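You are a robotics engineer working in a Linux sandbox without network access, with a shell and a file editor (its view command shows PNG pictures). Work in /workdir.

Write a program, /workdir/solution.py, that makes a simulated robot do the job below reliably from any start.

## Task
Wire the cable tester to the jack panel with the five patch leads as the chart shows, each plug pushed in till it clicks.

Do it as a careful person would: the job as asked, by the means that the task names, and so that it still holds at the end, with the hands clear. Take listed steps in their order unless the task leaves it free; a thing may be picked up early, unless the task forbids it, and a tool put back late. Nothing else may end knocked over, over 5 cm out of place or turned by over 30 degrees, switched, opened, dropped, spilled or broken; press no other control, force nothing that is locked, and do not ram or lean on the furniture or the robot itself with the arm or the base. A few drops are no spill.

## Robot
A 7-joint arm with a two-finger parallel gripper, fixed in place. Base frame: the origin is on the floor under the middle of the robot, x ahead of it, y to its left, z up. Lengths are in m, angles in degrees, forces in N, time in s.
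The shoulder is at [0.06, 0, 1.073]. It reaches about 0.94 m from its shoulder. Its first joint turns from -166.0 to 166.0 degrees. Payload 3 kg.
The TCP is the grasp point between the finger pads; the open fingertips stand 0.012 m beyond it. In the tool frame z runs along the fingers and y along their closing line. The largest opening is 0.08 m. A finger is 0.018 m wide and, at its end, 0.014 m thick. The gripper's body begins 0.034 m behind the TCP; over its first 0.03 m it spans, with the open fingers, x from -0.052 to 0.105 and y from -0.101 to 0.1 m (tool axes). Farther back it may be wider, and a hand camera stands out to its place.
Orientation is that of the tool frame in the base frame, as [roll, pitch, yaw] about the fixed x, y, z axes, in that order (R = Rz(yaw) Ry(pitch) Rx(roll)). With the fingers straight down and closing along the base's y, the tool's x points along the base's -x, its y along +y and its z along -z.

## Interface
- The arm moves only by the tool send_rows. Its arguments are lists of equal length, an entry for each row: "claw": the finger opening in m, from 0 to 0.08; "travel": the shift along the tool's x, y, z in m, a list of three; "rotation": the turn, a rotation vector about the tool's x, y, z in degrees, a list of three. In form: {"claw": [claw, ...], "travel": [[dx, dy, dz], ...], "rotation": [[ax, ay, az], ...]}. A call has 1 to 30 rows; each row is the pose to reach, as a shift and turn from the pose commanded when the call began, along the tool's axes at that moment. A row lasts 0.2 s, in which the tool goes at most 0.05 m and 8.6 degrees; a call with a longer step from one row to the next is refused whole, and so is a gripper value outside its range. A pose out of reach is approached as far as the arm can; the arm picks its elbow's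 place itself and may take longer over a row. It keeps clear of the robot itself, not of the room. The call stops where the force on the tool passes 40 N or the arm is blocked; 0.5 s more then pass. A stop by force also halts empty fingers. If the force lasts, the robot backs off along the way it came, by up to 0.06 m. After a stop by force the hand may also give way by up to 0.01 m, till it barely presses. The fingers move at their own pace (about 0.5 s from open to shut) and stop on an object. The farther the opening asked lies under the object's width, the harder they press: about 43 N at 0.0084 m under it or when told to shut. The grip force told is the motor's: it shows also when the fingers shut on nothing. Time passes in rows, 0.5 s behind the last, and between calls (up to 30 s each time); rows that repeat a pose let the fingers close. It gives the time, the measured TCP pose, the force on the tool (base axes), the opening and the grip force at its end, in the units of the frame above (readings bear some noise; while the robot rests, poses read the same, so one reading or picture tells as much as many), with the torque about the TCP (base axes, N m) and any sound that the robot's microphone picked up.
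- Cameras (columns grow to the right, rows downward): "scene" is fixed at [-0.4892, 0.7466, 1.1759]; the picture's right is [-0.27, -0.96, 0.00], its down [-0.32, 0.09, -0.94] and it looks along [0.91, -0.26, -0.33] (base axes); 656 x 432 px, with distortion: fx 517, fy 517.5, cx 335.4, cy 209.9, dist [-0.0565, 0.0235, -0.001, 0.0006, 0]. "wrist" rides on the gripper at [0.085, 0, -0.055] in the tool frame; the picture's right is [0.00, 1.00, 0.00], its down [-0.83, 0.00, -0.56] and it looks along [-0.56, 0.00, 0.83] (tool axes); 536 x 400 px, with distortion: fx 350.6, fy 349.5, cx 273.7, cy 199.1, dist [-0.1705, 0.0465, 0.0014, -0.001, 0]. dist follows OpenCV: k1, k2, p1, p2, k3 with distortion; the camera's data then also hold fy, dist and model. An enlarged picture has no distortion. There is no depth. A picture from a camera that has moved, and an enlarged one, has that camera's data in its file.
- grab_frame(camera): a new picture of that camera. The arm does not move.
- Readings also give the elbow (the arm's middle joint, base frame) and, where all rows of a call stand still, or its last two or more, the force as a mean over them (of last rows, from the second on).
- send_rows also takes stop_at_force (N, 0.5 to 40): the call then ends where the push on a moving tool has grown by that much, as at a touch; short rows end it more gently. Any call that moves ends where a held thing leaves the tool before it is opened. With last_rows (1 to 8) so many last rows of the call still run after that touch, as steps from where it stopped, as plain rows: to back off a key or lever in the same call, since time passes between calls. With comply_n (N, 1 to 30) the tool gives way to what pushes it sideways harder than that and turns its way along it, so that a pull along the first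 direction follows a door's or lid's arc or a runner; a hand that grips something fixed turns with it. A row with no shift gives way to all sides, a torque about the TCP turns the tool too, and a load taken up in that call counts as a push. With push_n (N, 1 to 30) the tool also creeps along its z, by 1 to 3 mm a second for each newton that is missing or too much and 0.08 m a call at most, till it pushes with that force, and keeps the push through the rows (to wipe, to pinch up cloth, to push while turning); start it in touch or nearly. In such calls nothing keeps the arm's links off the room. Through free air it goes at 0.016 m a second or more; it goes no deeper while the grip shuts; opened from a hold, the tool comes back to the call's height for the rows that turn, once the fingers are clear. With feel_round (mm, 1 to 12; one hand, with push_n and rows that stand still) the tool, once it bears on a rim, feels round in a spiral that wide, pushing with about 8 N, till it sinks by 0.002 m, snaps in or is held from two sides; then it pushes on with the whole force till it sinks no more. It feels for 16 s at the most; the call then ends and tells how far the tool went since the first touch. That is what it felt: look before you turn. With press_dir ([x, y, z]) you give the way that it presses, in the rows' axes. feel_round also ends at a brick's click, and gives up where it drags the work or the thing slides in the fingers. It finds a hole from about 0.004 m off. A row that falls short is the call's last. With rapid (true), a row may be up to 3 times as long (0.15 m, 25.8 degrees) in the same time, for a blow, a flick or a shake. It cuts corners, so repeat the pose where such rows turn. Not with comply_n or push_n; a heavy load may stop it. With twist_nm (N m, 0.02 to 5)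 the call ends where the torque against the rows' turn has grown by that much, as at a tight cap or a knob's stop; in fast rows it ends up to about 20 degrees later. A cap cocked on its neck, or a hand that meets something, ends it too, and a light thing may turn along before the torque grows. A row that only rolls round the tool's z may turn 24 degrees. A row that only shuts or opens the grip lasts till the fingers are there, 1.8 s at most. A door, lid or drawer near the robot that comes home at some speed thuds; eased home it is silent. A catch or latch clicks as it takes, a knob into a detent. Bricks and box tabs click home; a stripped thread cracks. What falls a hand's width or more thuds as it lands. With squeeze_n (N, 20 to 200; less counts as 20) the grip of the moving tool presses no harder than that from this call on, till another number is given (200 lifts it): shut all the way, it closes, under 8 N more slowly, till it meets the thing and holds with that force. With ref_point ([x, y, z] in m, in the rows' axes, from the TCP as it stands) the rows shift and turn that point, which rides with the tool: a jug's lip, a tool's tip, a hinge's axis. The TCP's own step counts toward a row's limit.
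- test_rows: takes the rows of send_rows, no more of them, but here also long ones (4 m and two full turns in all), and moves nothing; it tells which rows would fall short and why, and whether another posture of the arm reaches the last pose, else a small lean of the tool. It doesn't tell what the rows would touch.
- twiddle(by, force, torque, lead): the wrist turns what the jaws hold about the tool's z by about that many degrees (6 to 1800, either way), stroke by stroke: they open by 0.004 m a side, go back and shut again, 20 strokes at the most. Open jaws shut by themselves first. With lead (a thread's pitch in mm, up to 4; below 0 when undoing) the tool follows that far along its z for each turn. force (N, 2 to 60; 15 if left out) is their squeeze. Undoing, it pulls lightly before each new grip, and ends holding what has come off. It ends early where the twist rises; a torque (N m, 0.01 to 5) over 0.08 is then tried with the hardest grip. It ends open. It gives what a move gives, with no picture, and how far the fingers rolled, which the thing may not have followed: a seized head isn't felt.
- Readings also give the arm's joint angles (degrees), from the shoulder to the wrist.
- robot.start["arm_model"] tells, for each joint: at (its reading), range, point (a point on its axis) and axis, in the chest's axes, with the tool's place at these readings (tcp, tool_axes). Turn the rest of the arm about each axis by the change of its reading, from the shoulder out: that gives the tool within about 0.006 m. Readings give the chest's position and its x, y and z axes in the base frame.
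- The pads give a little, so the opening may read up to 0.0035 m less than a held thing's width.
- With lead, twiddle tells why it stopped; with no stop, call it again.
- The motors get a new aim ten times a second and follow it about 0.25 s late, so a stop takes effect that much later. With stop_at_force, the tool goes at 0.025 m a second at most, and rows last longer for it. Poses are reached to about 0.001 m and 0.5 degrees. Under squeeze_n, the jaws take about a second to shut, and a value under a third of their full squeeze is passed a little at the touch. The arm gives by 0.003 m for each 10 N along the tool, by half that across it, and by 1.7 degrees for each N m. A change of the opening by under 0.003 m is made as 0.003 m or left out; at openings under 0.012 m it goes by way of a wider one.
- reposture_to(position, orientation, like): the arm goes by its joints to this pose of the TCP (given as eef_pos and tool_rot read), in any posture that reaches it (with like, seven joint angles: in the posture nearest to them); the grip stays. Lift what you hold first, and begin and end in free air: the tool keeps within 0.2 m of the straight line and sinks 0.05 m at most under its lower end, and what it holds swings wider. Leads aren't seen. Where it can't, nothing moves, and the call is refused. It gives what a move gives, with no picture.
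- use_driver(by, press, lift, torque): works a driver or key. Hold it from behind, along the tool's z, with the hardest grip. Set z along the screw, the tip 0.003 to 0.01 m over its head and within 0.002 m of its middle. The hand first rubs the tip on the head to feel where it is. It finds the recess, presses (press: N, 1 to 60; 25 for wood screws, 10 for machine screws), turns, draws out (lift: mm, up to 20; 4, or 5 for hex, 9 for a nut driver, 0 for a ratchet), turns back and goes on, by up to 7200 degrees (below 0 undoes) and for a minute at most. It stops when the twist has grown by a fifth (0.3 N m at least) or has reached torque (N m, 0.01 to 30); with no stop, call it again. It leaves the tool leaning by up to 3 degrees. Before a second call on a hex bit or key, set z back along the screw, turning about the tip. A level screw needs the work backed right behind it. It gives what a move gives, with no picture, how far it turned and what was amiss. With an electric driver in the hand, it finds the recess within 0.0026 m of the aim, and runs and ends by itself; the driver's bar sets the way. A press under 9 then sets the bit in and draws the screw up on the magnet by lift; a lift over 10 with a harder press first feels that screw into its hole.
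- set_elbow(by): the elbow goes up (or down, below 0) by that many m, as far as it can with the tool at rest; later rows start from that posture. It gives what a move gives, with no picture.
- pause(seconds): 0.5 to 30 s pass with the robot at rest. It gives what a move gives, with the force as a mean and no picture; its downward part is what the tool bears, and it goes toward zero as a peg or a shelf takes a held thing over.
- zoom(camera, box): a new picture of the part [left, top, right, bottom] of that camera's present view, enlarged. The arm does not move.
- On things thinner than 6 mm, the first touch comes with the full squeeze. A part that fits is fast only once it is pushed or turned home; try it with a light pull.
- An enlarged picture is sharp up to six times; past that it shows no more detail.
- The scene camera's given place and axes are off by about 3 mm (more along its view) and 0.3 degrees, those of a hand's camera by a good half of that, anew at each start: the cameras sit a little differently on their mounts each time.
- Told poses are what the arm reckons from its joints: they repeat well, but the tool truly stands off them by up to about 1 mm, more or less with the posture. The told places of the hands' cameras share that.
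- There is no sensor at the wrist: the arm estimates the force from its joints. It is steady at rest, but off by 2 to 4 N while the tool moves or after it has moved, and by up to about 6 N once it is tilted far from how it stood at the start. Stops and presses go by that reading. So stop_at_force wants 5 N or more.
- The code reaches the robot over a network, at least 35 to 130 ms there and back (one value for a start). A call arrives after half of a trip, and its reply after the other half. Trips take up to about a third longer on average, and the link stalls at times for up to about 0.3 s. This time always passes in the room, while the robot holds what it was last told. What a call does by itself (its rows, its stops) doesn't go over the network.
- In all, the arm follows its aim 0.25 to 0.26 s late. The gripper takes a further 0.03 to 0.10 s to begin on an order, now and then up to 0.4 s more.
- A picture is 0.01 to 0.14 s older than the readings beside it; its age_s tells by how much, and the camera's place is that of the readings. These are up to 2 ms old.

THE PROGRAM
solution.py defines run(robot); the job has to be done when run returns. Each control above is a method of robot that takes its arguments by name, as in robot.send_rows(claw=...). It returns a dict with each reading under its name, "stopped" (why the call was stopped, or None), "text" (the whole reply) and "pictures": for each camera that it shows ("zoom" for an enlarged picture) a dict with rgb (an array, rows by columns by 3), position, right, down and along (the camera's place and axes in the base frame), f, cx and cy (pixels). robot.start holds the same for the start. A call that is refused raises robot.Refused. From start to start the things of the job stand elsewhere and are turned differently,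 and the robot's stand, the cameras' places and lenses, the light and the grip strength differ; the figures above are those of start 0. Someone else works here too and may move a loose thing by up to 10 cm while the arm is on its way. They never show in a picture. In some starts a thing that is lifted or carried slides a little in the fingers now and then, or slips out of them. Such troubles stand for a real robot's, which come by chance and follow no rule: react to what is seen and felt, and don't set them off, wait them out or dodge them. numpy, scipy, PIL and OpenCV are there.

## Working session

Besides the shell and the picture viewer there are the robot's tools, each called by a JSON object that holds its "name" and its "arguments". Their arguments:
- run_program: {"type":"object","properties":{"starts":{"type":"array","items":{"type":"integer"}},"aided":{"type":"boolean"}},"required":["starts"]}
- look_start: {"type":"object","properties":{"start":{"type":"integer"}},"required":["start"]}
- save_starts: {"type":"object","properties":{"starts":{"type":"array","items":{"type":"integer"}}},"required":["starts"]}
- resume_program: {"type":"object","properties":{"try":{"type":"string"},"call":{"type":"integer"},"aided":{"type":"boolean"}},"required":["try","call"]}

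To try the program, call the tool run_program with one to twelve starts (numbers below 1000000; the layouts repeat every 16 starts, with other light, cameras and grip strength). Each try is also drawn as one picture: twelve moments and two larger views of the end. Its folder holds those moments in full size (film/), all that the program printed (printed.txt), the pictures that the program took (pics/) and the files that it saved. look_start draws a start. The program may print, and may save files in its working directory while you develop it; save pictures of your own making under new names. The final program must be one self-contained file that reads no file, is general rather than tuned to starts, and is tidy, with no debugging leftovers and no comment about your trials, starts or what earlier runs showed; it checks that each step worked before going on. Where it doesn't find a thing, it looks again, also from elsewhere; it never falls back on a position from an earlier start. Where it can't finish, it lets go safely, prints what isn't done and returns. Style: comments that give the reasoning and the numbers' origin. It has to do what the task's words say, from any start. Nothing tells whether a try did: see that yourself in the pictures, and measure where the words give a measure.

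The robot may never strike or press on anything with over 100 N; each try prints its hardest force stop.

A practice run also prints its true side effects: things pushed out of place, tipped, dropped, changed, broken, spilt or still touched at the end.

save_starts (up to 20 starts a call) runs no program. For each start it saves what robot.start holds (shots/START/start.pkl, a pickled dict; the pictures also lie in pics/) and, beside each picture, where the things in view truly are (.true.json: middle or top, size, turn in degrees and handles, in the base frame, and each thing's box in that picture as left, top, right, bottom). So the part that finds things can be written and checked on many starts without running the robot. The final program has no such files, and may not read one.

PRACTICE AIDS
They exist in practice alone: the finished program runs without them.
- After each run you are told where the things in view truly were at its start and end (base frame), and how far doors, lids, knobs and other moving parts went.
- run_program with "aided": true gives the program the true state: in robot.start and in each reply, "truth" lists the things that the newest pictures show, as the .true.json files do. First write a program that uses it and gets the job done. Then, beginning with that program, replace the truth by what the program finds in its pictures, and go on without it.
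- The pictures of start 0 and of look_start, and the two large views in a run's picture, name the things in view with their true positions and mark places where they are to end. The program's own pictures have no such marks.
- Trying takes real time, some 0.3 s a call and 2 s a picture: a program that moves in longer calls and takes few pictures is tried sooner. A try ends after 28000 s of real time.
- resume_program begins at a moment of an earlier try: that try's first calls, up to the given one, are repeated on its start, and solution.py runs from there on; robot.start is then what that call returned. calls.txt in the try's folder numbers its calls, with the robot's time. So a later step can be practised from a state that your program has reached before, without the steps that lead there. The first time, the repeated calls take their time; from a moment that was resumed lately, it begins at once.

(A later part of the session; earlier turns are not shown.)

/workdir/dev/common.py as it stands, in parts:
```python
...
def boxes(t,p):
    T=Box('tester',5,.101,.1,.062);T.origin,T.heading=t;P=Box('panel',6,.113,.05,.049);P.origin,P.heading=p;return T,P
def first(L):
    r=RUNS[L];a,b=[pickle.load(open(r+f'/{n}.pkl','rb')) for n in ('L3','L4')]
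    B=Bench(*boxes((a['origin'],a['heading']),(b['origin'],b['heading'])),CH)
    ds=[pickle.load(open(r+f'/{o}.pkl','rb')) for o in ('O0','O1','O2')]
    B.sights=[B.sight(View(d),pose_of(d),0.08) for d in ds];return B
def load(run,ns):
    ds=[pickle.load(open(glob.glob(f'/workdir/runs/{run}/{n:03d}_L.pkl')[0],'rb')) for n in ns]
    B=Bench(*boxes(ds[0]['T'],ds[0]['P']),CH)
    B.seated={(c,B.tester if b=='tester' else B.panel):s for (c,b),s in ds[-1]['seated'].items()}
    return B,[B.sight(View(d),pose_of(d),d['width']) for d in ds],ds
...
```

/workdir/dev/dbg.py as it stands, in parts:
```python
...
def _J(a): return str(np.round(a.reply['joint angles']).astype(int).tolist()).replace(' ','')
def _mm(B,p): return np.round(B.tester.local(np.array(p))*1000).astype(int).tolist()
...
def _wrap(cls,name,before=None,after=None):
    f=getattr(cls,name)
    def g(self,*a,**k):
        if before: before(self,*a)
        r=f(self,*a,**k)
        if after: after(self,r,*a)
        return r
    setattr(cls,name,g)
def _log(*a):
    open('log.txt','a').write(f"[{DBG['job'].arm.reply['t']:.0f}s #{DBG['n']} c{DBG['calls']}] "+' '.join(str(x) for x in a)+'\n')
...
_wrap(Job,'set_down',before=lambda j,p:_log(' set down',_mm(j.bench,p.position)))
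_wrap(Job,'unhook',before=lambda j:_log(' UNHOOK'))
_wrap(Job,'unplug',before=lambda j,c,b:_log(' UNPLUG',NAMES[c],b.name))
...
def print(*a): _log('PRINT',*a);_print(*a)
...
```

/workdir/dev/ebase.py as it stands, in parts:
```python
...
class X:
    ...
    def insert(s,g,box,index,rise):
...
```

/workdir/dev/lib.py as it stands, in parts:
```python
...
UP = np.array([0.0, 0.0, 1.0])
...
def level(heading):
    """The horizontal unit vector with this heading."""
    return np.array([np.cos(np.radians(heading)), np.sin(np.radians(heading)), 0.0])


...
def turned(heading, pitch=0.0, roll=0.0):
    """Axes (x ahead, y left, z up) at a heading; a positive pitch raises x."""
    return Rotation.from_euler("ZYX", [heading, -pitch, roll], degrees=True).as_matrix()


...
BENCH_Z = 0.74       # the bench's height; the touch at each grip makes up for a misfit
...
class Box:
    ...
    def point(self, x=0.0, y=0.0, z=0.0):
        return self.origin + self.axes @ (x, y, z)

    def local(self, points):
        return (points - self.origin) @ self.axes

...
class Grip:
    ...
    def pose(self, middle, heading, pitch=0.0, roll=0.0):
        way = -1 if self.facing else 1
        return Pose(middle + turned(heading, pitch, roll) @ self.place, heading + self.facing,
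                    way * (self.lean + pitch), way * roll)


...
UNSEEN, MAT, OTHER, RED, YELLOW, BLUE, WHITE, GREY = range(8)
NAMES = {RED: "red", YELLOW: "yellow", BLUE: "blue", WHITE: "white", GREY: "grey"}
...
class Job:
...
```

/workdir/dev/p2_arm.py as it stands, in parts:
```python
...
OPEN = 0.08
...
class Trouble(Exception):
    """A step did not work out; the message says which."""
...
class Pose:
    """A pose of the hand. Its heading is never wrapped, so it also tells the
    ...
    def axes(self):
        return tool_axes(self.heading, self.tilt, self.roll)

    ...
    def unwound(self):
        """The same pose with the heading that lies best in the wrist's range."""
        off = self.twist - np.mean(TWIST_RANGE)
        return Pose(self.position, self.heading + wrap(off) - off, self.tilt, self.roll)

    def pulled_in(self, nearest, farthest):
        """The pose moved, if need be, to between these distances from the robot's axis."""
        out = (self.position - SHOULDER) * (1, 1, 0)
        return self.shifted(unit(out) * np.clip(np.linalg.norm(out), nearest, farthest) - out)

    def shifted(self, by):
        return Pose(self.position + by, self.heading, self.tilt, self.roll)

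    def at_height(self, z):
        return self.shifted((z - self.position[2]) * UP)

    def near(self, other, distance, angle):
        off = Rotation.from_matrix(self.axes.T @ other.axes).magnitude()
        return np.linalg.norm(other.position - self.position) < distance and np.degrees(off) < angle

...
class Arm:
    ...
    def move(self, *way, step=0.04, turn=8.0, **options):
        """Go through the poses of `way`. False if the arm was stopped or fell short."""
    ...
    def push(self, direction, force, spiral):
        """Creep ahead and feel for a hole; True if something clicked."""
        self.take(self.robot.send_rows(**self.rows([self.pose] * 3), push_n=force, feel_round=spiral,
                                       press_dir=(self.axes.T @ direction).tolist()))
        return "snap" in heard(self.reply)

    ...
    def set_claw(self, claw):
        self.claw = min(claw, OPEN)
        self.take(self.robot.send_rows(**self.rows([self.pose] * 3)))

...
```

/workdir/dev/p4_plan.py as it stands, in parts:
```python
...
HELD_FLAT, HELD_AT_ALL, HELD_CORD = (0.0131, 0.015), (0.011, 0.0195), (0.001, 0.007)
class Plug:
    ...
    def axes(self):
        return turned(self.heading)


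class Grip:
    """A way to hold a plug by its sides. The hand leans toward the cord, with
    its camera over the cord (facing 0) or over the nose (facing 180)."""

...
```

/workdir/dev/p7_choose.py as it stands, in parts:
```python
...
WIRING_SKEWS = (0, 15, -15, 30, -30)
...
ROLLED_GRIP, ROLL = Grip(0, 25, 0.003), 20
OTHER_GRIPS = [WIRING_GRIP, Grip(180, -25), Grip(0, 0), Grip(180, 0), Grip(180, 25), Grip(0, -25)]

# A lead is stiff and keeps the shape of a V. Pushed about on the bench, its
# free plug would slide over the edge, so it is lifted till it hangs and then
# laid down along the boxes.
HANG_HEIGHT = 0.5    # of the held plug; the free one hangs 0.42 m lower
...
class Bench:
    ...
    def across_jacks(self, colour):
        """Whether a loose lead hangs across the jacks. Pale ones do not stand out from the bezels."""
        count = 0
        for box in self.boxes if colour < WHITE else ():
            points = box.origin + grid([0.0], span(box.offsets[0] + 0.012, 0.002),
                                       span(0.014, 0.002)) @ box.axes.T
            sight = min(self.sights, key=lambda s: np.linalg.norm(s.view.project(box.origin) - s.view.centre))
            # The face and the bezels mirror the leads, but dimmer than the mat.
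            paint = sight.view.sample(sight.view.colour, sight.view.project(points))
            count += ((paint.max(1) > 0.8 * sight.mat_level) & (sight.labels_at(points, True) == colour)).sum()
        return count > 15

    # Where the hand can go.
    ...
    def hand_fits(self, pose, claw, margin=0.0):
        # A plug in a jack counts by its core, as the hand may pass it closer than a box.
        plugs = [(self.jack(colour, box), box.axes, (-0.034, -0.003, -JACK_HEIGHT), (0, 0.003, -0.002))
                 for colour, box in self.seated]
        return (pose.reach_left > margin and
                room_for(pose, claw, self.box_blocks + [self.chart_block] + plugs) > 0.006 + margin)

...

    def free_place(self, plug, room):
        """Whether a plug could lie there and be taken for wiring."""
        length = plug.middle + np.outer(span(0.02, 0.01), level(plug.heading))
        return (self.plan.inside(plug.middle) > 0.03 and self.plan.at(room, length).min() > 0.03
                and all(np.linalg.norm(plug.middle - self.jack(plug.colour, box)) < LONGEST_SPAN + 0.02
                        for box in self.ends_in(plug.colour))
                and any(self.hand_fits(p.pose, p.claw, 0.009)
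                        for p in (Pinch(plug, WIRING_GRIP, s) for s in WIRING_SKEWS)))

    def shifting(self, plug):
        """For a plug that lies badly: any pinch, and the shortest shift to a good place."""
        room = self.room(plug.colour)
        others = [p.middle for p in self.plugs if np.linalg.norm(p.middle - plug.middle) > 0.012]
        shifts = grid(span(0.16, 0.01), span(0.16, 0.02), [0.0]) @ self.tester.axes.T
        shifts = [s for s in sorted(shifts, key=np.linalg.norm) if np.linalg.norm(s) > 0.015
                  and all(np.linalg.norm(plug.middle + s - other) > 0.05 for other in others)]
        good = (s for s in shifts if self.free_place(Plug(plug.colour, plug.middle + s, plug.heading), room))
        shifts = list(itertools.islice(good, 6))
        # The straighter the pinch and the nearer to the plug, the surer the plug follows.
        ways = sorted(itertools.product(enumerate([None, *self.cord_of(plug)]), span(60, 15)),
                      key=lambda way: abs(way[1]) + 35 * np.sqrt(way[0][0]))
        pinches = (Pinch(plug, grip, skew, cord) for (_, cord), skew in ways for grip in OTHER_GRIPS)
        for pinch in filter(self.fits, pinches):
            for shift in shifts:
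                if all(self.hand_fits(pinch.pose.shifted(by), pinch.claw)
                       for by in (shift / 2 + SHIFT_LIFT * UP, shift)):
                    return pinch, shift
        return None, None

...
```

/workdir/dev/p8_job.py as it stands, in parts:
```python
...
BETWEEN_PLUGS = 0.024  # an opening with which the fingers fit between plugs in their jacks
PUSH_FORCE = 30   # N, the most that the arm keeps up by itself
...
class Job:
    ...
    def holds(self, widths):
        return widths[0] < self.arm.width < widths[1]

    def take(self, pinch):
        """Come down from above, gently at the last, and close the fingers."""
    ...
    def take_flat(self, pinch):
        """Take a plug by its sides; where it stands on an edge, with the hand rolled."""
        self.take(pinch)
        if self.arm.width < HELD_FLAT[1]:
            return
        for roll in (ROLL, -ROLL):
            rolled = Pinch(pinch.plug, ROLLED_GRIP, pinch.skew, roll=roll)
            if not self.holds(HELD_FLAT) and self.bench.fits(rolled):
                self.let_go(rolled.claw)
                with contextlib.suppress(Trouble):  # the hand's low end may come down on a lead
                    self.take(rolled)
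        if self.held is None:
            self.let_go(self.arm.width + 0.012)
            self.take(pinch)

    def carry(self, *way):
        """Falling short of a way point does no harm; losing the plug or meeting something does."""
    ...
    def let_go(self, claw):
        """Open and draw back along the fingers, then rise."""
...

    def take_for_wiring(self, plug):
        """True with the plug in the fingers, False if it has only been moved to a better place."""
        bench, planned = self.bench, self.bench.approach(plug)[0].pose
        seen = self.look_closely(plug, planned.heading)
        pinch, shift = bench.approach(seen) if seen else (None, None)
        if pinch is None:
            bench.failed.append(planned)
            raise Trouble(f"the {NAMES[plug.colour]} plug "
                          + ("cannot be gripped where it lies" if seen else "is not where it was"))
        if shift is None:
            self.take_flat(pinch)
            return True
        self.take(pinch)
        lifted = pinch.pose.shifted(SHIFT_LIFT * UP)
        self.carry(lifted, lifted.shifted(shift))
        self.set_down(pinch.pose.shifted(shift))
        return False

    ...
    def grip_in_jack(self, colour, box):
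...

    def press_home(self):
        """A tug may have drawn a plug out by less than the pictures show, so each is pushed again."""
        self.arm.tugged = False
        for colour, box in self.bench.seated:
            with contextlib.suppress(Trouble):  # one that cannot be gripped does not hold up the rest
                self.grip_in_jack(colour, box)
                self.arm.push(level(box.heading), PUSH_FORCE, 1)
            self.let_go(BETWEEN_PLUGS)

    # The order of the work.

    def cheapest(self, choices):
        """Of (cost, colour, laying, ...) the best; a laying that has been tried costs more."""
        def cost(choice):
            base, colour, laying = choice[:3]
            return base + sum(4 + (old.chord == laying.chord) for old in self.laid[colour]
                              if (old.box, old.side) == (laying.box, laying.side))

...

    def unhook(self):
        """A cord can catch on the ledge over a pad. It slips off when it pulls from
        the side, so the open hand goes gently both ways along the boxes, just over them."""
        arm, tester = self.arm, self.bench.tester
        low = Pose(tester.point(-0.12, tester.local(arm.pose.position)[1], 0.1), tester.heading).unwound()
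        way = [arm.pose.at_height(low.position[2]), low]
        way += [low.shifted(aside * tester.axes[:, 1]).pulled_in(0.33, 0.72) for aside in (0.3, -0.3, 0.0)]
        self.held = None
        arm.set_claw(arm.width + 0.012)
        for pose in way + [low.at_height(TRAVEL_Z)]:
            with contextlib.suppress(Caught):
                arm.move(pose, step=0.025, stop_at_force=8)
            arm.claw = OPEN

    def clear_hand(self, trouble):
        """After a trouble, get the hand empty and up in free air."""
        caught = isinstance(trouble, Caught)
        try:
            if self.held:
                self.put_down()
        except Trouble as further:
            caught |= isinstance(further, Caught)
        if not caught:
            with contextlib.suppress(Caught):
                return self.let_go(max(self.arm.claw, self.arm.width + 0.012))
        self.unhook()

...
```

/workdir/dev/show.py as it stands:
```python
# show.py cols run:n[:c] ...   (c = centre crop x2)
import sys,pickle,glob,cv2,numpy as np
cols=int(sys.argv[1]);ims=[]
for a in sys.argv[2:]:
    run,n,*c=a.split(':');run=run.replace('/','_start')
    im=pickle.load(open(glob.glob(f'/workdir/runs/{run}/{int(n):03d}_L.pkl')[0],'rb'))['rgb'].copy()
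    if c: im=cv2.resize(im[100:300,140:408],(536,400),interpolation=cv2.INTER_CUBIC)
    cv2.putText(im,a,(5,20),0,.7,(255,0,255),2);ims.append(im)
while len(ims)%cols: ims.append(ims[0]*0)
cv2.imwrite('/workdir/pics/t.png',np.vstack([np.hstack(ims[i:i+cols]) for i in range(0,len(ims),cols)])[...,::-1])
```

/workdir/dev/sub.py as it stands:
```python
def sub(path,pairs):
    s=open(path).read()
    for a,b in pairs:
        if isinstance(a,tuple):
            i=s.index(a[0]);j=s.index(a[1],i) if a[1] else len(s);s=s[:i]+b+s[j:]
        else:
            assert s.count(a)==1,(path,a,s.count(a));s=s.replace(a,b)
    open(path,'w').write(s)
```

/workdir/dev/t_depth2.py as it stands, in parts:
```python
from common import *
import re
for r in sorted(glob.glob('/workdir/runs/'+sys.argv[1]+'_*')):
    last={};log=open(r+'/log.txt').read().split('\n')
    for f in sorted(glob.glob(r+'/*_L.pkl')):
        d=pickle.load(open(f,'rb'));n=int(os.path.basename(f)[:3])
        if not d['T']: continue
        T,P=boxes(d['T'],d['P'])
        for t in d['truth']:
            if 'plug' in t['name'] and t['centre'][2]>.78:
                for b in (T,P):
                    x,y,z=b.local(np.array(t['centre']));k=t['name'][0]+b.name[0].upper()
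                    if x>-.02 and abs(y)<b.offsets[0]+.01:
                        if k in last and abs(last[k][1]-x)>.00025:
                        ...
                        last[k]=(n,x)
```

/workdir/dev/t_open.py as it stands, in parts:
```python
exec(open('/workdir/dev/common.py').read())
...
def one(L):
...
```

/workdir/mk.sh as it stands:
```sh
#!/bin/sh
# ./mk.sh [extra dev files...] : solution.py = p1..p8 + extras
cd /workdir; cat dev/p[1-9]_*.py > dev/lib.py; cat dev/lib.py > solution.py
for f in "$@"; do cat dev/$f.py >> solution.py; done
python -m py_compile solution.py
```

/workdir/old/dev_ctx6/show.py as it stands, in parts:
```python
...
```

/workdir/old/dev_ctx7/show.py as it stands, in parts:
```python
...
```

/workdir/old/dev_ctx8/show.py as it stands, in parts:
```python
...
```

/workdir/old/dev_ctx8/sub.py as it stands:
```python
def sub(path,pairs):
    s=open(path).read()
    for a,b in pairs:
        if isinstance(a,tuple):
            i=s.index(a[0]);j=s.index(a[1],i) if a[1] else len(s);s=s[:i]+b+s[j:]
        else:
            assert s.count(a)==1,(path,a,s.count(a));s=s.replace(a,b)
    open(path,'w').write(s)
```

{"name": "resume_program", "arguments": {"try": "028_start79", "call": 371, "aided": true}}

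```text
start 79: the program ran to its end; ended at 1112 s after 117 calls; force stops 2, the hardest at 54 N; side effects: none; picture: runs/030_start79/film.png
truly, at the start (base frame, m): red patch lead middle [0.254, 0.492, 0.743]; red patch plug middle [0.189, 0.37, 0.746], turned 119.0 degrees; red patch plug middle [0.162, 0.419, 0.746], turned 119.0 degrees; yellow patch lead middle [0.42, 0.514, 0.743]; yellow patch plug middle [0.308, 0.436, 0.746], turned 104.0 degrees; yellow patch plug middle [0.295, 0.49, 0.746], turned 104.0 degrees; white patch lead middle [0.457, 0.243, 0.743]; white patch plug middle [0.548, 0.14, 0.746], turned -165.0 degrees; white patch plug middle [0.494, 0.126, 0.746], turned -165.0 degrees; blue patch lead middle [0.697, 0.07, 0.745]; blue patch plug middle [0.625, 0.047, 0.746], turned 156.0 degrees; blue patch plug middle [0.573, 0.07, 0.746], turned 156.0 degrees; grey patch lead middle [0.763, -0.013, 0.743]; grey patch plug middle [0.67, -0.108, 0.746], turned 124.0 degrees; grey patch plug middle [0.639, -0.062, 0.746], turned 124.0 degrees
truly, at the end (base frame, m): red patch lead middle [0.254, 0.492, 0.743]; red patch plug middle [0.189, 0.37, 0.746], turned 119.0 degrees; red patch plug middle [0.162, 0.419, 0.746], turned 119.0 degrees; yellow patch lead middle [0.42, 0.514, 0.743]; yellow patch plug middle [0.308, 0.436, 0.746], turned 104.0 degrees; yellow patch plug middle [0.295, 0.49, 0.746], turned 104.0 degrees; white patch lead middle [0.387, 0.173, 0.76]; white patch plug middle [0.407, 0.325, 0.785], turned -45.0 degrees; white patch plug middle [0.514, 0.215, 0.785], turned -46.0 degrees; blue patch lead middle [0.463, 0.139, 0.769]; blue patch plug middle [0.433, 0.299, 0.785], turned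 -45.0 degrees; blue patch plug middle [0.643, 0.089, 0.785], turned -46.0 degrees; grey patch lead middle [0.456, 0.119, 0.778]; grey patch plug middle [0.458, 0.274, 0.785], turned -45.0 degrees; grey patch plug middle [0.567, 0.165, 0.785], turned -45.0 degrees
```

```bash
cd /workdir && cut -c1-220 runs/030_start79/log.txt; cd dev; python t_depth2.py 030 | cut -c1-200; cd ..; python dev/show.py 3 030/79:4 030/79:5 030/79:6 030/79:7 030/79:8 030/79:9
```

```text
[769s #4 c11] survey 3 seated wP wT gP gT bT bP  | r[-118,239]h163 r[-133,185]h163 y[-3,148]h148 y[26,195]h148
[790s #4 c16] w 0.0
[797s #7 c23] STOPPED send_rows [] stopped in row 4: the force on the tool passed its limit at 54 N (the readings are from after the stop); the commanded pose is now [0.7, 4.0, -6.6] [0.5388, 0.0531, 0.8851]
[800s #7 c23] T the hand has caught on something
[800s #8 c24]  UNHOOK
[803s #8 c28] STOPPED send_rows ['stop_at_force'] stopped in row 2: the force on the tool changed by as much as was asked; the commanded pose now lies on the row's line, as far alo [4.8, 1.1, -5.9] [0.5042, 0.0739, 0.881
[814s #9 c33] STOPPED send_rows [] stopped in row 4: the force on the tool passed its limit at 46 N (the readings are from after the stop); the commanded pose is now [-0.4, 2.4, -8.1] [0.5484, 0.0311, 0.9211]
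[816s #9 c33] T the hand has caught on something
[816s #10 c34]  UNHOOK
[882s #14 c49] survey 3 seated wP wT gP gT bT bP  | r[-133,185]h163 r[-118,239]h163 y[-3,147]h148 y[25,195]h148
[900s #14 c55] HEARD ['heard: pop']
[902s #14 c55] tugged True
[912s #17 c63] survey 3 seated wP wT gP gT bT bP  | r[-118,239]h163 r[-133,185]h163 y[-3,147]h148 y[24,196]h148
[949s #17 c69]   push 30 1 False [7.9 0.  0.5] [39,26,-6,133,102,8,-112] 
[977s #17 c76]   push 30 1 False [ 0.1 -0.2  0. ] [69,25,-16,134,132,4,-120] 
[1010s #17 c84]   push 30 1 False [2.1 0.9 0.1] [-17,33,38,139,39,-11,-72] 
[1039s #17 c92]   push 30 1 False [ 1.1  0.1 -0.3] [44,25,-2,131,132,2,-134] 
[1068s #17 c100]   push 30 1 False [0.2 0.2 0.2] [1,34,45,149,45,-27,-56] 
[1099s #17 c108]   push 30 1 False [ 0.1 -0.2  0. ] [-19,35,28,128,32,2,-74] 
[1112s #20 c117] survey 3 seated wP wT gP gT bT bP  | r[-133,185]h163 r[-119,239]h163 y[26,195]h148 y[-3,147]h148
030_start79 gP -0.7 5 6 []
030_start79 bT 0.7 6 7 []
030_start79 gP -0.7 7 8 []
030_start79 wP -1.4 14 18 ['push 30 1 False [7.9 0. ', 'push 30 1 False [ 0.1 -0', 'push 30 1 False [2.1 0.9', 'push 30 1 False [ 1.1  0', 'push 30 1 False [0.2 0.2', 'push 30 1 False [ 0.1 -0']
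030_start79 gT 0.7 17 18 ['push 30 1 False [7.9 0. ', 'push 30 1 False [ 0.1 -0', 'push 30 1 False [2.1 0.9', 'push 30 1 False [ 1.1  0', 'push 30 1 False [0.2 0.2', 'push 30 1 False [ 0.1 -0']
030_start79 gP 2.1 17 18 ['push 30 1 False [7.9 0. ', 'push 30 1 False [ 0.1 -0', 'push 30 1 False [2.1 0.9', 'push 30 1 False [ 1.1  0', 'push 30 1 False [0.2 0.2', 'push 30 1 False [ 0.1 -0']
```

View /workdir/pics/t.png

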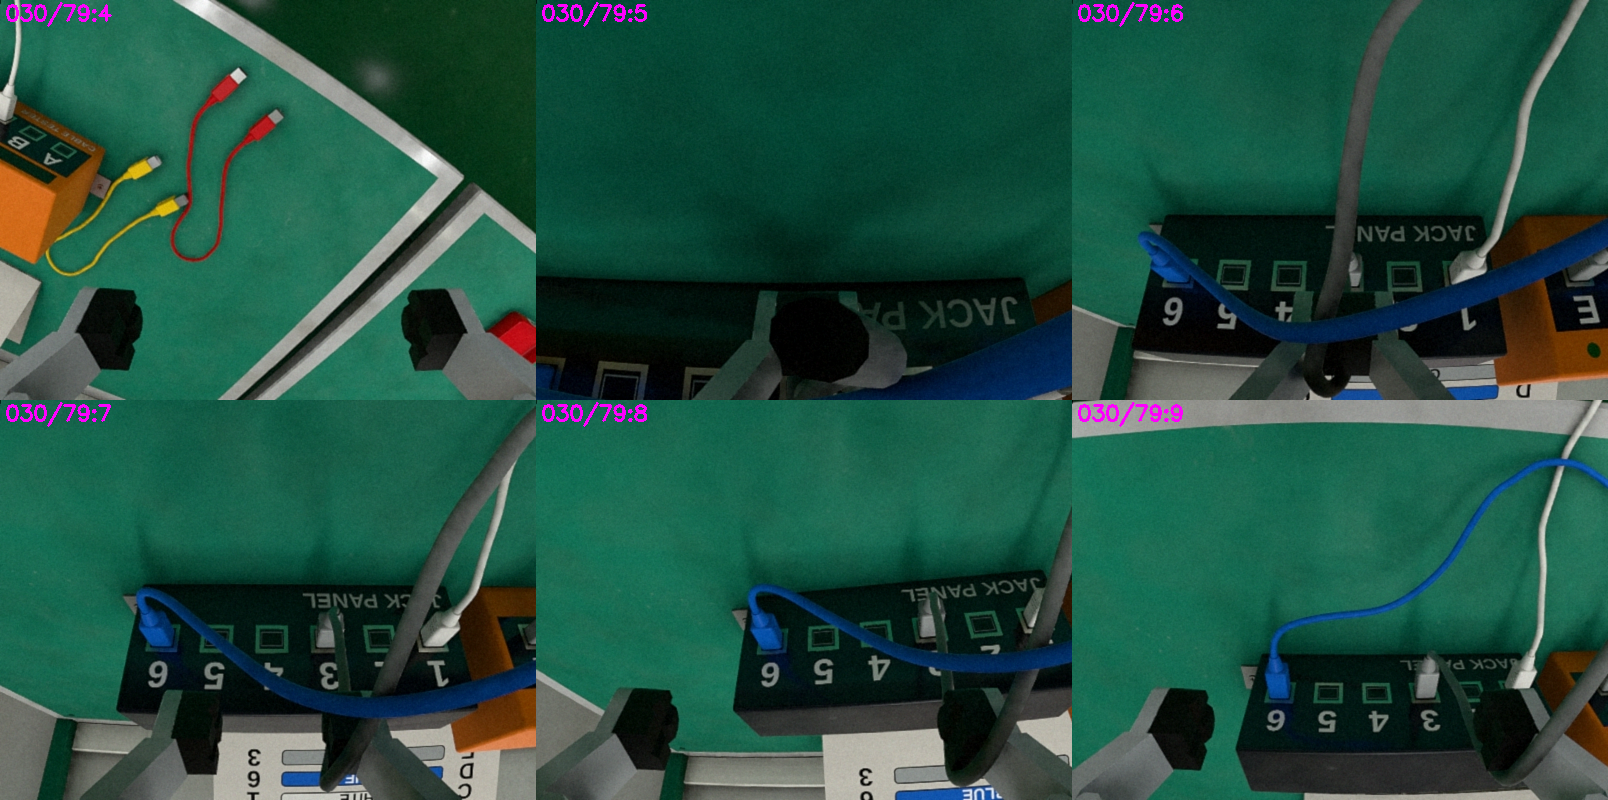

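```bash
cd /workdir && python - <<'E'
import re,sys,pickle,numpy as np
sys.path.insert(0,'dev')
from common import *
d=pickle.load(open('runs/030_start79/008_L.pkl','rb'));T,P=boxes(d['T'],d['P'])
for l in open('runs/030_start79/joints.txt'):
    n=int(l.split()[0])
    if 22<=n<=42:
        j,p,f=[np.array(eval(x)) for x in re.findall(r'\[[^]]*\]',l)]
        print(n,l.split()[1],np.round(T.local(p)*1000),np.round(f@T.axes,1),j)
E
sed -n '393,415p' runs/030_start79/calls.txt | tr '\n' ';'
```

```text
23 send_rows [-110. -286.  102.] [ 3.3  2.3 -6.6] [-34   7  41 151  21   8 -49]
25 send_rows [-109. -286.  101.] [ 2.   3.  -3.4] [-34   8  41 150  22   8 -50]
26 send_rows [-110. -286.  101.] [ 1.9  2.9 -3.4] [-33   7  40 151  20   8 -48]
27 send_rows [-119. -285.   99.] [ 4.2  2.5 -9.2] [-25   8  30 142  -8  31 -33]
28 send_rows [-120. -246.   98.] [ 4.2 -2.6 -5.9] [-23   4  32 147  -6  29 -31]
29 send_rows [-119. -331.   97.] [ 2.   1.7 -2.6] [-26  12  27 136 -10  33 -36]
30 send_rows [-122. -287.  103.] [-1.2 -0.8  0.9] [-25   7  30 142  -6  32 -36]
31 send_rows [-120. -285.  122.] [ 0.5 -0.5 -1.8] [-25   4  30 142  -4  34 -37]
33 send_rows [-119. -308.  138.] [ 1.4  2.  -8.1] [-24   5  28 138  -7  40 -21]
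35 send_rows [-118. -308.  136.] [ 1.3  0.4 -5.2] [-24   5  28 138  -6  40 -21]
36 send_rows [-118. -309.  103.] [ 0.1 -0.5 -0.1] [-23  10  27 138 -11  35 -18]
37 send_rows [-120. -308.   99.] [-1.2  0.1 -0.2] [-26  10  29 140  -9  32 -36]
38 send_rows [-119.   -8.   99.] [-1.7 -0.1  0.3] [ -4 -12  50 161  20  28 -18]
39 send_rows [-122. -605.  103.] [-1.8 -0.7  0.1] [-29  44  19  84 -16  54 -51]
40 send_rows [-121. -308.  101.] [-2.1  0.2  0.7] [-25   9  28 140  -8  32 -36]
41 send_rows [-120. -308.  147.] [ 0.5  0.9 -0.5] [-26   3  29 139  -2  39 -40]
393 797.4 s grab_frame;394 799.5 s send_rows;395 799.6 s grab_frame;396 800.8 s send_rows;397 801.5 s send_rows;398 802.9 s send_rows;399 805.5 s send_rows;400 809.9 s send_rows;401 812.4 s send_rows;402 814.2 s send_rows;403 814.2 s grab_frame;404 816.4 s send_rows;405 816.5 s grab_frame;406 817.6 s send_rows;407 819.6 s send_rows;408 820.8 s send_rows;409 833.3 s send_rows;410 858.0 s send_rows;411 870.4 s send_rows;412 872.8 s send_rows;413 872.9 s grab_frame;414 874.8 s send_rows;415 874.9 s grab_frame;
```

```bash
cd /workdir && cat > /tmp/ed3.py <<'E'
import sys;sys.path.insert(0,'dev')
from sub import sub
sub('dev/p8_job.py',[
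(('    def press_home(self','    # The order of the work'),'''    def press_home(self):
        """A tug may have drawn a plug out by less than the pictures show, so each is pushed again."""
        arm = self.arm
        arm.tugged = False
        ends = list(self.bench.seated)
        for colour, box in ends:
            with contextlib.suppress(Trouble):  # one that cannot be gripped does not hold up the rest
                gripped = self.grip_in_jack(colour, box).pose
                clicked = arm.push(level(box.heading), PUSH_FORCE, 1)
                # On a plug that was far out, the fingers reach the box before it is home.
                if not (clicked or arm.pose.near(gripped, 0.004, 10)) and ends.count((colour, box)) < 3:
                    ends.append((colour, box))
            self.let_go(BETWEEN_PLUGS)

'''),
(('    def unhook(self','    def clear_hand'),'''    def unhook(self):
        """A cord can catch on the ledge over a pad. It slips off when it pulls from the
        side, so the open hand goes gently both ways along the boxes, fingertips first."""
        arm, tester = self.arm, self.bench.tester

        def gently(pose):
            with contextlib.suppress(Caught):
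                return arm.move(pose, step=0.025, stop_at_force=8)

        self.held = None
        arm.set_claw(arm.width + 0.012)
        for _ in range(3):
            low = Pose(tester.point(-0.1, tester.local(arm.pose.position)[1], 0.08), tester.heading).unwound()
            gently(arm.pose.at_height(low.position[2]))
            arm.claw = OPEN
            for side in (1, -1):
                rolled = Pose(low.position, low.heading, 0, 35 * side)
                gently(rolled)
                gently(rolled.shifted(0.25 * side * tester.axes[:, 1]).pulled_in(0.33, 0.72))
            gently(low)
            # No cord that is in its jacks reaches this high.
            if gently(low.at_height(BENCH_Z + 0.36)):
                return

'''),
])
E
python /tmp/ed3.py; ./mk.sh dbg e_res
```

```text
(no output)
```

{"name": "resume_program", "arguments": {"try": "028_start79", "call": 371, "aided": true}}

```text
start 79: the program ran to its end; ended at 1119 s after 119 calls; force stops 1, the hardest at 47 N; side effects: none; picture: runs/031_start79/film.png
truly, at the start (base frame, m): red patch lead middle [0.254, 0.492, 0.743]; red patch plug middle [0.189, 0.37, 0.746], turned 119.0 degrees; red patch plug middle [0.162, 0.419, 0.746], turned 119.0 degrees; yellow patch lead middle [0.42, 0.514, 0.743]; yellow patch plug middle [0.308, 0.436, 0.746], turned 104.0 degrees; yellow patch plug middle [0.295, 0.49, 0.746], turned 104.0 degrees; white patch lead middle [0.457, 0.243, 0.743]; white patch plug middle [0.548, 0.14, 0.746], turned -165.0 degrees; white patch plug middle [0.494, 0.126, 0.746], turned -165.0 degrees; blue patch lead middle [0.697, 0.07, 0.745]; blue patch plug middle [0.625, 0.047, 0.746], turned 156.0 degrees; blue patch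 plug middle [0.573, 0.07, 0.746], turned 156.0 degrees; grey patch lead middle [0.763, -0.013, 0.743]; grey patch plug middle [0.67, -0.108, 0.746], turned 124.0 degrees; grey patch plug middle [0.639, -0.062, 0.746], turned 124.0 degrees
truly, at the end (base frame, m): red patch lead middle [0.254, 0.492, 0.743]; red patch plug middle [0.189, 0.37, 0.746], turned 119.0 degrees; red patch plug middle [0.162, 0.419, 0.746], turned 119.0 degrees; yellow patch lead middle [0.42, 0.514, 0.743]; yellow patch plug middle [0.308, 0.436, 0.746], turned 104.0 degrees; yellow patch plug middle [0.295, 0.49, 0.746], turned 104.0 degrees; white patch lead middle [0.388, 0.173, 0.76]; white patch plug middle [0.407, 0.325, 0.785], turned -45.0 degrees; white patch plug middle [0.516, 0.216, 0.785], turned -45.0 degrees; blue patch lead middle [0.464, 0.141, 0.767]; blue patch plug middle [0.432, 0.299, 0.785], turned -45.0 degrees; blue patch plug middle [0.643, 0.089, 0.785], turned -45.0 degrees; grey patch lead middle [0.444, 0.123, 0.777]; grey patch plug middle [0.458, 0.274, 0.785], turned -45.0 degrees; grey patch plug middle [0.567, 0.165, 0.785], turned -45.0 degrees
```

```bash
cd /workdir && cut -c1-200 runs/031_start79/log.txt; cat > dev/jl.py <<'E'
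# jl.py run_start a b : poses in tester axes
import re
from common import *
r='/workdir/runs/'+sys.argv[1]
d=pickle.load(open(sorted(glob.glob(r+'/*_L.pkl'))[-1],'rb'));T,P=boxes(d['T'],d['P'])
for l in open(r+'/joints.txt'):
    n=int(l.split()[0])
    if int(sys.argv[2])<=n<=int(sys.argv[3]):
        j,p,f=[np.array(eval(x)) for x in re.findall(r'\[[^]]*\]',l)]
        print(n,l.split()[1][:4],np.round(T.local(p)*1000),np.round(f@T.axes,1),j)
E
cd dev; python jl.py 031_start79 23 45
```

```text
[769s #4 c11] survey 3 seated wP wT gP gT bT bP  | r[-118,239]h163 r[-133,185]h163 y[-3,148]h148 y[25,195]h148
[790s #4 c16] w 0.0
[797s #7 c23] STOPPED send_rows [] stopped in row 4: the force on the tool passed its limit at 47 N (the readings are from after the stop); the commanded pose is now [-0.3, 4.1, -3.0] [0.5359, 0.0513,
[798s #7 c23] T the hand has caught on something
[798s #8 c24]  UNHOOK
[867s #12 c41] survey 3 seated wP wT gP gT bT bP  | r[-118,239]h163 r[-133,185]h163 y[-3,147]h148 y[25,195]h148
[888s #12 c47] tugged True
[902s #15 c57] survey 3 seated wP wT gP gT bT bP  | r[-118,239]h163 r[-133,185]h165 y[-4,148]h148 y[25,195]h148
[921s #15 c63] STOPPED send_rows ['push_n', 'feel_round', 'press_dir'] stopped in row 3: it sank and bears again, or is held from two sides; the commanded pose is now the measured one [-1.6, -0.1, 0.2
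[927s #15 c63]   push 30 1 False [ 7.6 -0.5  1.2] [61,28,-28,134,98,16,-102] it sank and bears again, or is held from two sides; 
[956s #15 c70]   push 30 1 False [0.2 0.6 0.2] [24,26,25,152,27,-24,-28] 
[987s #15 c78]   push 30 1 False [1.7 0.3 0.1] [-16,32,37,140,37,-10,-70] 
[1016s #15 c86]   push 30 1 False [1.1 0.  0. ] [44,25,-2,131,132,2,-135] 
[1045s #15 c94]   push 30 1 False [ 0.4 -0.2  0.2] [53,25,-6,132,135,1,-132] 
[1076s #15 c102]   push 30 1 False [0.1 0.  0.1] [-22,35,30,129,25,3,-69] 
[1106s #15 c110]   push 30 1 False [0.1 0.1 0.1] [27,25,5,132,112,3,-125] 
[1118s #18 c119] survey 3 seated wP wT gP gT bT bP  | r[-118,239]h163 r[-133,185]h163 y[25,195]h148 y[-3,148]h148
23 send [-113. -285.  111.] [ 2.7  3.1 -3. ] [-43   5  50 152  22   8 -49]
25 send [-114. -286.  110.] [ 1.1  1.1 -2.1] [-44   6  51 151  24   9 -52]
26 send [-114. -285.   80.] [0.5 1.9 1.4] [-37  12  43 151  15   3 -47]
27 send [-100. -286.   79.] [-0.1  2.1 -3.5] [-39  29  40 121   7  61 -49]
28 send [-100.  -36.   82.] [-0.6  1.  -0.7] [-37   9  63 150  37  44 -50]
29 send [ -98. -286.   79.] [-1.4 -0.8 -0.3] [-17  12  27 141 -84  33  39]
30 send [-100. -535.   81.] [-0.7  1.   1.3] [-28  34  19 110 -81  28  12]
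31 send [-100. -285.   81.] [-2.3  1.7  0.8] [-47  19  51 138 -27  33 -19]
32 send [-100. -285.  317.] [ 0.1 -0.3  0.9] [-53 -20  55 126  18  67 -52]
34 send [-131. -405.  260.] [-1.3 -0.6 -0.4] [-67  10  65 116 -10  65   8]
35 repo [-131. -405.  259.] [-0.8 -0.5  1. ] [ -6   5   2 116   0  64   0]
37 send [-169.  -76.  261.] [-0.5  0.6 -1. ] [ 15 -36  13 155   8  65  -7]
39 send [-156.  232.  260.] [-2.5 -0.   0.5] [ 42 -26  34 144  16  64 -13]
40 repo [-156.  232.  260.] [-1.5 -1.1  1.4] [ 76 -22   2 145   1  62   0]
42 send [ -32. -154.  146.] [ 1.2  1.5 -0.3] [ 66  -1 -37 151  45   8 -60]
43 repo [ -32. -154.  146.] [ 1.2  1.6 -0.4] [ 66  -1 -37 151  45   8 -60]
44 send [ -32. -155.   37.] [ 0.1  1.4 -0.2] [  60   22  -28  139  103   14 -109]
45 send [ -20. -155.   11.] [-0.3  0.4 -0.2] [  59   27  -27  135  108   16 -112]
```

```bash
cd /workdir; cat > dev/e31.py <<'E'

ROUNDS=9
_m=Job.missing
Job.missing=lambda s:[m for m in _m(s) if m[0]==YELLOW]
E
./mk.sh dbg e31
```

```text
(no output)
```

{"name": "run_program", "arguments": {"starts": [28,44,60], "aided": true}}

```text
start 28: the program ran to its end; ended at 590 s after 278 calls; force stops 0; side effects: none; picture: runs/032_start28/film.png
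truly, at the start (base frame, m): red patch lead middle [0.264, 0.462, 0.743]; red patch plug middle [0.171, 0.367, 0.746], turned 124.0 degrees; red patch plug middle [0.14, 0.413, 0.746], turned 123.0 degrees; yellow patch lead middle [0.37, 0.394, 0.811]; yellow patch plug middle [0.341, 0.312, 0.747], turned 133.0 degrees; yellow patch plug middle [0.303, 0.353, 0.748], turned 133.0 degrees; white patch lead middle [0.396, 0.23, 0.743]; white patch plug middle [0.512, 0.156, 0.746], turned -154.0 degrees; white patch plug middle [0.462, 0.131, 0.746], turned -154.0 degrees; blue patch lead middle [0.724, 0.062, 0.743]; blue patch plug middle [0.657, -0.051, 0.746], turned 141.0 degrees; blue patch plug middle [0.614, -0.016, 0.746], turned 141.0 degrees; grey patch lead middle [0.848, -0.069, 0.743]; grey patch plug middle [0.748, -0.158, 0.746], turned 120.0 degrees; grey patch plug middle [0.721, -0.109, 0.746], turned 120.0 degrees
truly, at the end (base frame, m): red patch lead middle [0.218, 0.309, 0.75]; red patch plug middle [0.125, 0.469, 0.746], turned 16.0 degrees; red patch plug middle [0.382, 0.35, 0.785], turned -45.0 degrees; yellow patch lead middle [0.314, 0.617, 0.759]; yellow patch plug middle [0.195, 0.648, 0.749], turned -50.0 degrees; yellow patch plug middle [0.231, 0.526, 0.753], turned -18.0 degrees; white patch lead middle [0.378, 0.204, 0.759]; white patch plug middle [0.516, 0.216, 0.785], turned -46.0 degrees; white patch plug middle [0.407, 0.325, 0.785], turned -45.0 degrees; blue patch lead middle [0.465, 0.123, 0.762]; blue patch plug middle [0.433, 0.299, 0.785], turned -45.0 degrees; blue patch plug middle [0.643, 0.089, 0.785], turned -45.0 degrees; grey patch lead middle [0.428, 0.13, 0.759]; grey patch plug middle [0.458, 0.274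, 0.785], turned -45.0 degrees; grey patch plug middle [0.567, 0.165, 0.785], turned -45.0 degrees; wiring chart middle [0.729, 0.515, 0.873], turned -48.0 degrees
Trying again, as the yellow plug lay on its side.
Not done: the yellow lead is not in the tester.
Not done: the yellow lead is not in the panel.

start 44: the program ran to its end; ended at 586 s after 272 calls; force stops 0; side effects: none; picture: runs/032_start44/film.png
truly, at the start (base frame, m): red patch lead middle [0.264, 0.462, 0.743]; red patch plug middle [0.171, 0.367, 0.746], turned 124.0 degrees; red patch plug middle [0.14, 0.413, 0.746], turned 123.0 degrees; yellow patch lead middle [0.37, 0.394, 0.811]; yellow patch plug middle [0.341, 0.312, 0.747], turned 133.0 degrees; yellow patch plug middle [0.303, 0.353, 0.748], turned 133.0 degrees; white patch lead middle [0.396, 0.23, 0.743]; white patch plug middle [0.512, 0.156, 0.746], turned -154.0 degrees; white patch plug middle [0.462, 0.131, 0.746], turned -154.0 degrees; blue patch lead middle [0.724, 0.062, 0.743]; blue patch plug middle [0.657, -0.051, 0.746], turned 141.0 degrees; blue patch plug middle [0.614, -0.016, 0.746], turned 141.0 degrees; grey patch lead middle [0.848, -0.069, 0.743]; grey patch plug middle [0.748, -0.158, 0.746], turned 120.0 degrees; grey patch plug middle [0.721, -0.109, 0.746], turned 120.0 degrees
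truly, at the end (base frame, m): red patch lead middle [0.436, 0.169, 0.761]; red patch plug middle [0.382, 0.35, 0.785], turned -44.0 degrees; red patch plug middle [0.617, 0.114, 0.785], turned -45.0 degrees; yellow patch lead middle [0.313, 0.612, 0.76]; yellow patch plug middle [0.195, 0.638, 0.749], turned -42.0 degrees; yellow patch plug middle [0.229, 0.524, 0.753], turned -16.0 degrees; white patch lead middle [0.391, 0.197, 0.761]; white patch plug middle [0.515, 0.216, 0.785], turned -46.0 degrees; white patch plug middle [0.407, 0.325, 0.785], turned -44.0 degrees; blue patch lead middle [0.461, 0.129, 0.761]; blue patch plug middle [0.433, 0.299, 0.785], turned -45.0 degrees; blue patch plug middle [0.643, 0.089, 0.785], turned -45.0 degrees; grey patch lead middle [0.398, 0.135, 0.752]; grey patch plug middle [0.297, 0.297, 0.746], turned 25.0 degrees; grey patch plug middle [0.567, 0.165, 0.785], turned -45.0 degrees; wiring chart middle [0.729, 0.515, 0.873], turned -48.0 degrees
Trying again, as the yellow plug lay on its side.
Not done: the yellow lead is not in the tester.
Not done: the yellow lead is not in the panel.

start 60: the program ran to its end; ended at 633 s after 296 calls; force stops 0; side effects: none; picture: runs/032_start60/film.png
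truly, at the start (base frame, m): red patch lead middle [0.264, 0.462, 0.743]; red patch plug middle [0.171, 0.367, 0.746], turned 124.0 degrees; red patch plug middle [0.14, 0.413, 0.746], turned 123.0 degrees; yellow patch lead middle [0.37, 0.394, 0.811]; yellow patch plug middle [0.341, 0.312, 0.747], turned 133.0 degrees; yellow patch plug middle [0.303, 0.353, 0.748], turned 133.0 degrees; white patch lead middle [0.396, 0.23, 0.743]; white patch plug middle [0.512, 0.156, 0.746], turned -154.0 degrees; white patch plug middle [0.462, 0.131, 0.746], turned -154.0 degrees; blue patch lead middle [0.724, 0.062, 0.743]; blue patch plug middle [0.657, -0.051, 0.746], turned 141.0 degrees; blue patch plug middle [0.614, -0.016, 0.746], turned 141.0 degrees; grey patch lead middle [0.848, -0.069, 0.743]; grey patch plug middle [0.748, -0.158, 0.746], turned 120.0 degrees; grey patch plug middle [0.721, -0.109, 0.746], turned 120.0 degrees
truly, at the end (base frame, m): red patch lead middle [0.217, 0.31, 0.75]; red patch plug middle [0.128, 0.471, 0.746], turned 15.0 degrees; red patch plug middle [0.382, 0.35, 0.785], turned -45.0 degrees; yellow patch lead middle [0.317, 0.615, 0.76]; yellow patch plug middle [0.197, 0.649, 0.749], turned -40.0 degrees; yellow patch plug middle [0.238, 0.527, 0.752], turned 0.0 degrees; white patch lead middle [0.377, 0.205, 0.758]; white patch plug middle [0.515, 0.216, 0.785], turned -47.0 degrees; white patch plug middle [0.407, 0.325, 0.785], turned -44.0 degrees; blue patch lead middle [0.465, 0.123, 0.762]; blue patch plug middle [0.433, 0.299, 0.785], turned -45.0 degrees; blue patch plug middle [0.643, 0.089, 0.785], turned -46.0 degrees; grey patch lead middle [0.427, 0.13, 0.76]; grey patch plug middle [0.458, 0.273, 0.786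], turned -45.0 degrees; grey patch plug middle [0.566, 0.165, 0.785], turned -46.0 degrees; wiring chart middle [0.729, 0.515, 0.873], turned -48.0 degrees
Trying again, as the yellow plug lay on its side.
Not done: the yellow lead is not in the tester.
Not done: the yellow lead is not in the panel.
```

```bash
cd /workdir && for s in 28 44 60; do echo == $s; python dev/brief.py 032/$s yellow | cut -c1-260; done
```

```text
== 28
c23  y[-64,92]h-178 y[-69,38]h178 > #10 t95 top16 180,-25,0,tw-12 w13.7 sd short 
c167  y[-77,57]h-137 y[-129,120]h169 > #34 t80 top21 0,25,30,tw180 w12.2 LK-1 0.14 [  0. 270.] 150 sd ! lay on its side.
== 44
c23  y[-64,95]h176 y[-67,37]h178 > #10 t95 top16 180,-25,0,tw-12 w14.0 sd short  short  short  short 
c106  y[-77,55]h-139 y[-140,107]h176 > #24 t79 top23 0,25,0,tw157 w12.7 LK-1 0.14 [  0. 270.] 150 sd ! lay on its side.
== 60
c22  y[-69,37]h178 y[-65,92]h-178 > #10 t95 top16 180,-25,0,tw-12 w13.6 sd short 
c175  y[-75,55]h-139 y[-130,121]h169 > #36 t80 top22 0,25,30,tw180 w12.2 LK-1 0.14 [  0. 270.] 150 sd ! lay on its side.
```

```bash
cd /workdir; cat > /tmp/ed4.py <<'E'
import sys;sys.path.insert(0,'dev')
from sub import sub
sub('dev/p7_choose.py',[
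('''Grip(180, 25), Grip(0, -25)]
''','''Grip(180, 25), Grip(0, -25)]
# From these the hand can turn to the wiring grip without letting go. At 35 degrees
# the camera still passes a box that is 5 cm behind the plug's middle.
KEEPING_GRIPS = [Grip(0, 0), Grip(0, -15), Grip(0, -25), Grip(0, -35)]
'''),
('''        pinches = (Pinch(plug, grip, skew, cord) for (_, cord), skew in ways for grip in OTHER_GRIPS)
''','''        # A lead that leans on a box topples when it is shifted and let go.
        grips = KEEPING_GRIPS * self.across_jacks(plug.colour) + OTHER_GRIPS
        pinches = (Pinch(plug, grip, skew, cord) for (_, cord), skew in ways for grip in grips)
'''),
('''        return count > 15
''','''        return int(count) > 15
'''),
('''    def free_place(self, plug, room):
''','''    def roomy_pinch(self, plug):
        """A pinch for wiring that leaves the hand some room to spare, or None."""
        pinches = (Pinch(plug, WIRING_GRIP, skew) for skew in WIRING_SKEWS)
        return next((p for p in pinches if self.hand_fits(p.pose, p.claw, 0.009)), None)

    def free_place(self, plug, room):
'''),
('''                and any(self.hand_fits(p.pose, p.claw, 0.009)
                        for p in (Pinch(plug, WIRING_GRIP, s) for s in WIRING_SKEWS)))
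''','''                and self.roomy_pinch(plug) is not None)
'''),
('''self.free_place(Plug(plug.colour, plug.middle + s, plug.heading), room))''','''self.free_place(plug.shifted(s), room))'''),
])
sub('dev/p4_plan.py',[
('''        return turned(self.heading)

''','''        return turned(self.heading)

    def shifted(self, by):
        return Plug(self.colour, self.middle + by, self.heading)

''')])
sub('dev/p8_job.py',[
('''    def take_for_wiring(self, plug):
''','''    def regrip(self, pinch):
        """Set the held plug down for this pinch and lean the hand over to it, the
        fingers barely open. Caged so, the plug lies flat and cannot roll."""
        arm, end = self.arm, pinch.pose
        # Leaning 15 degrees less already, the wrist keeps away from the robot.
        start = Pose(end.position, end.heading, min(self.held.pose.tilt + 15, end.tilt))
        self.carry(self.held.pose.shifted(0.02 * UP), start.shifted(0.02 * UP))
        arm.move(start.shifted(0.001 * UP), step=0.004, stop_at_force=6)
        arm.set_claw(arm.width + 0.003)
        self.held = None
        leant = arm.move(end, turn=5.0)
        arm.set_claw(0.0)
        if not (leant and self.holds(HELD_AT_ALL)):
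            raise Trouble(f"the fingers did not get a new hold on the {NAMES[pinch.plug.colour]} plug")
        self.held = pinch

    def take_for_wiring(self, plug):
'''),
('''        self.take(pinch)
        lifted =''','''        self.take(pinch)
        if pinch.grip in KEEPING_GRIPS and not pinch.on_cord:
            self.regrip(bench.roomy_pinch(seen.shifted(shift)))
            return True
        lifted ='''),
])
sub('dev/dbg.py',[("_wrap(Job,'unhook',","_wrap(Job,'regrip',before=lambda j,p:_log(' regrip',_mm(j.bench,p.pose.position),p.skew),after=lambda j,r,p:_log('  w',j.arm.width,_J(j.arm)))\n_wrap(Job,'unhook',")])
E
python /tmp/ed4.py; ./mk.sh dbg; cd dev; python t_open.py | head -13 | sed -n '1p;2p;13p'; cd ..; cat > dev/e31.py <<'E'

ROUNDS=3
_m=Job.missing
Job.missing=lambda s:[m for m in _m(s) if m[0]==YELLOW]
E
./mk.sh dbg e31
```

```text
0 (10s) yP+1 c1 SH0,0,0; wP+1 c0; gP+1 c0; bP+1 c0; rP+1 c0
1 (11s) yP+1 c-6 SH0,-35,0; wP+1 c1; gP+1 c0; rT-1 c0; bP+1 c0
12 (13s) yP+1 c3 SH0,-35,0; wP+1 c2; gP+1 c0; rT-1 c0; bT-1 c0
```

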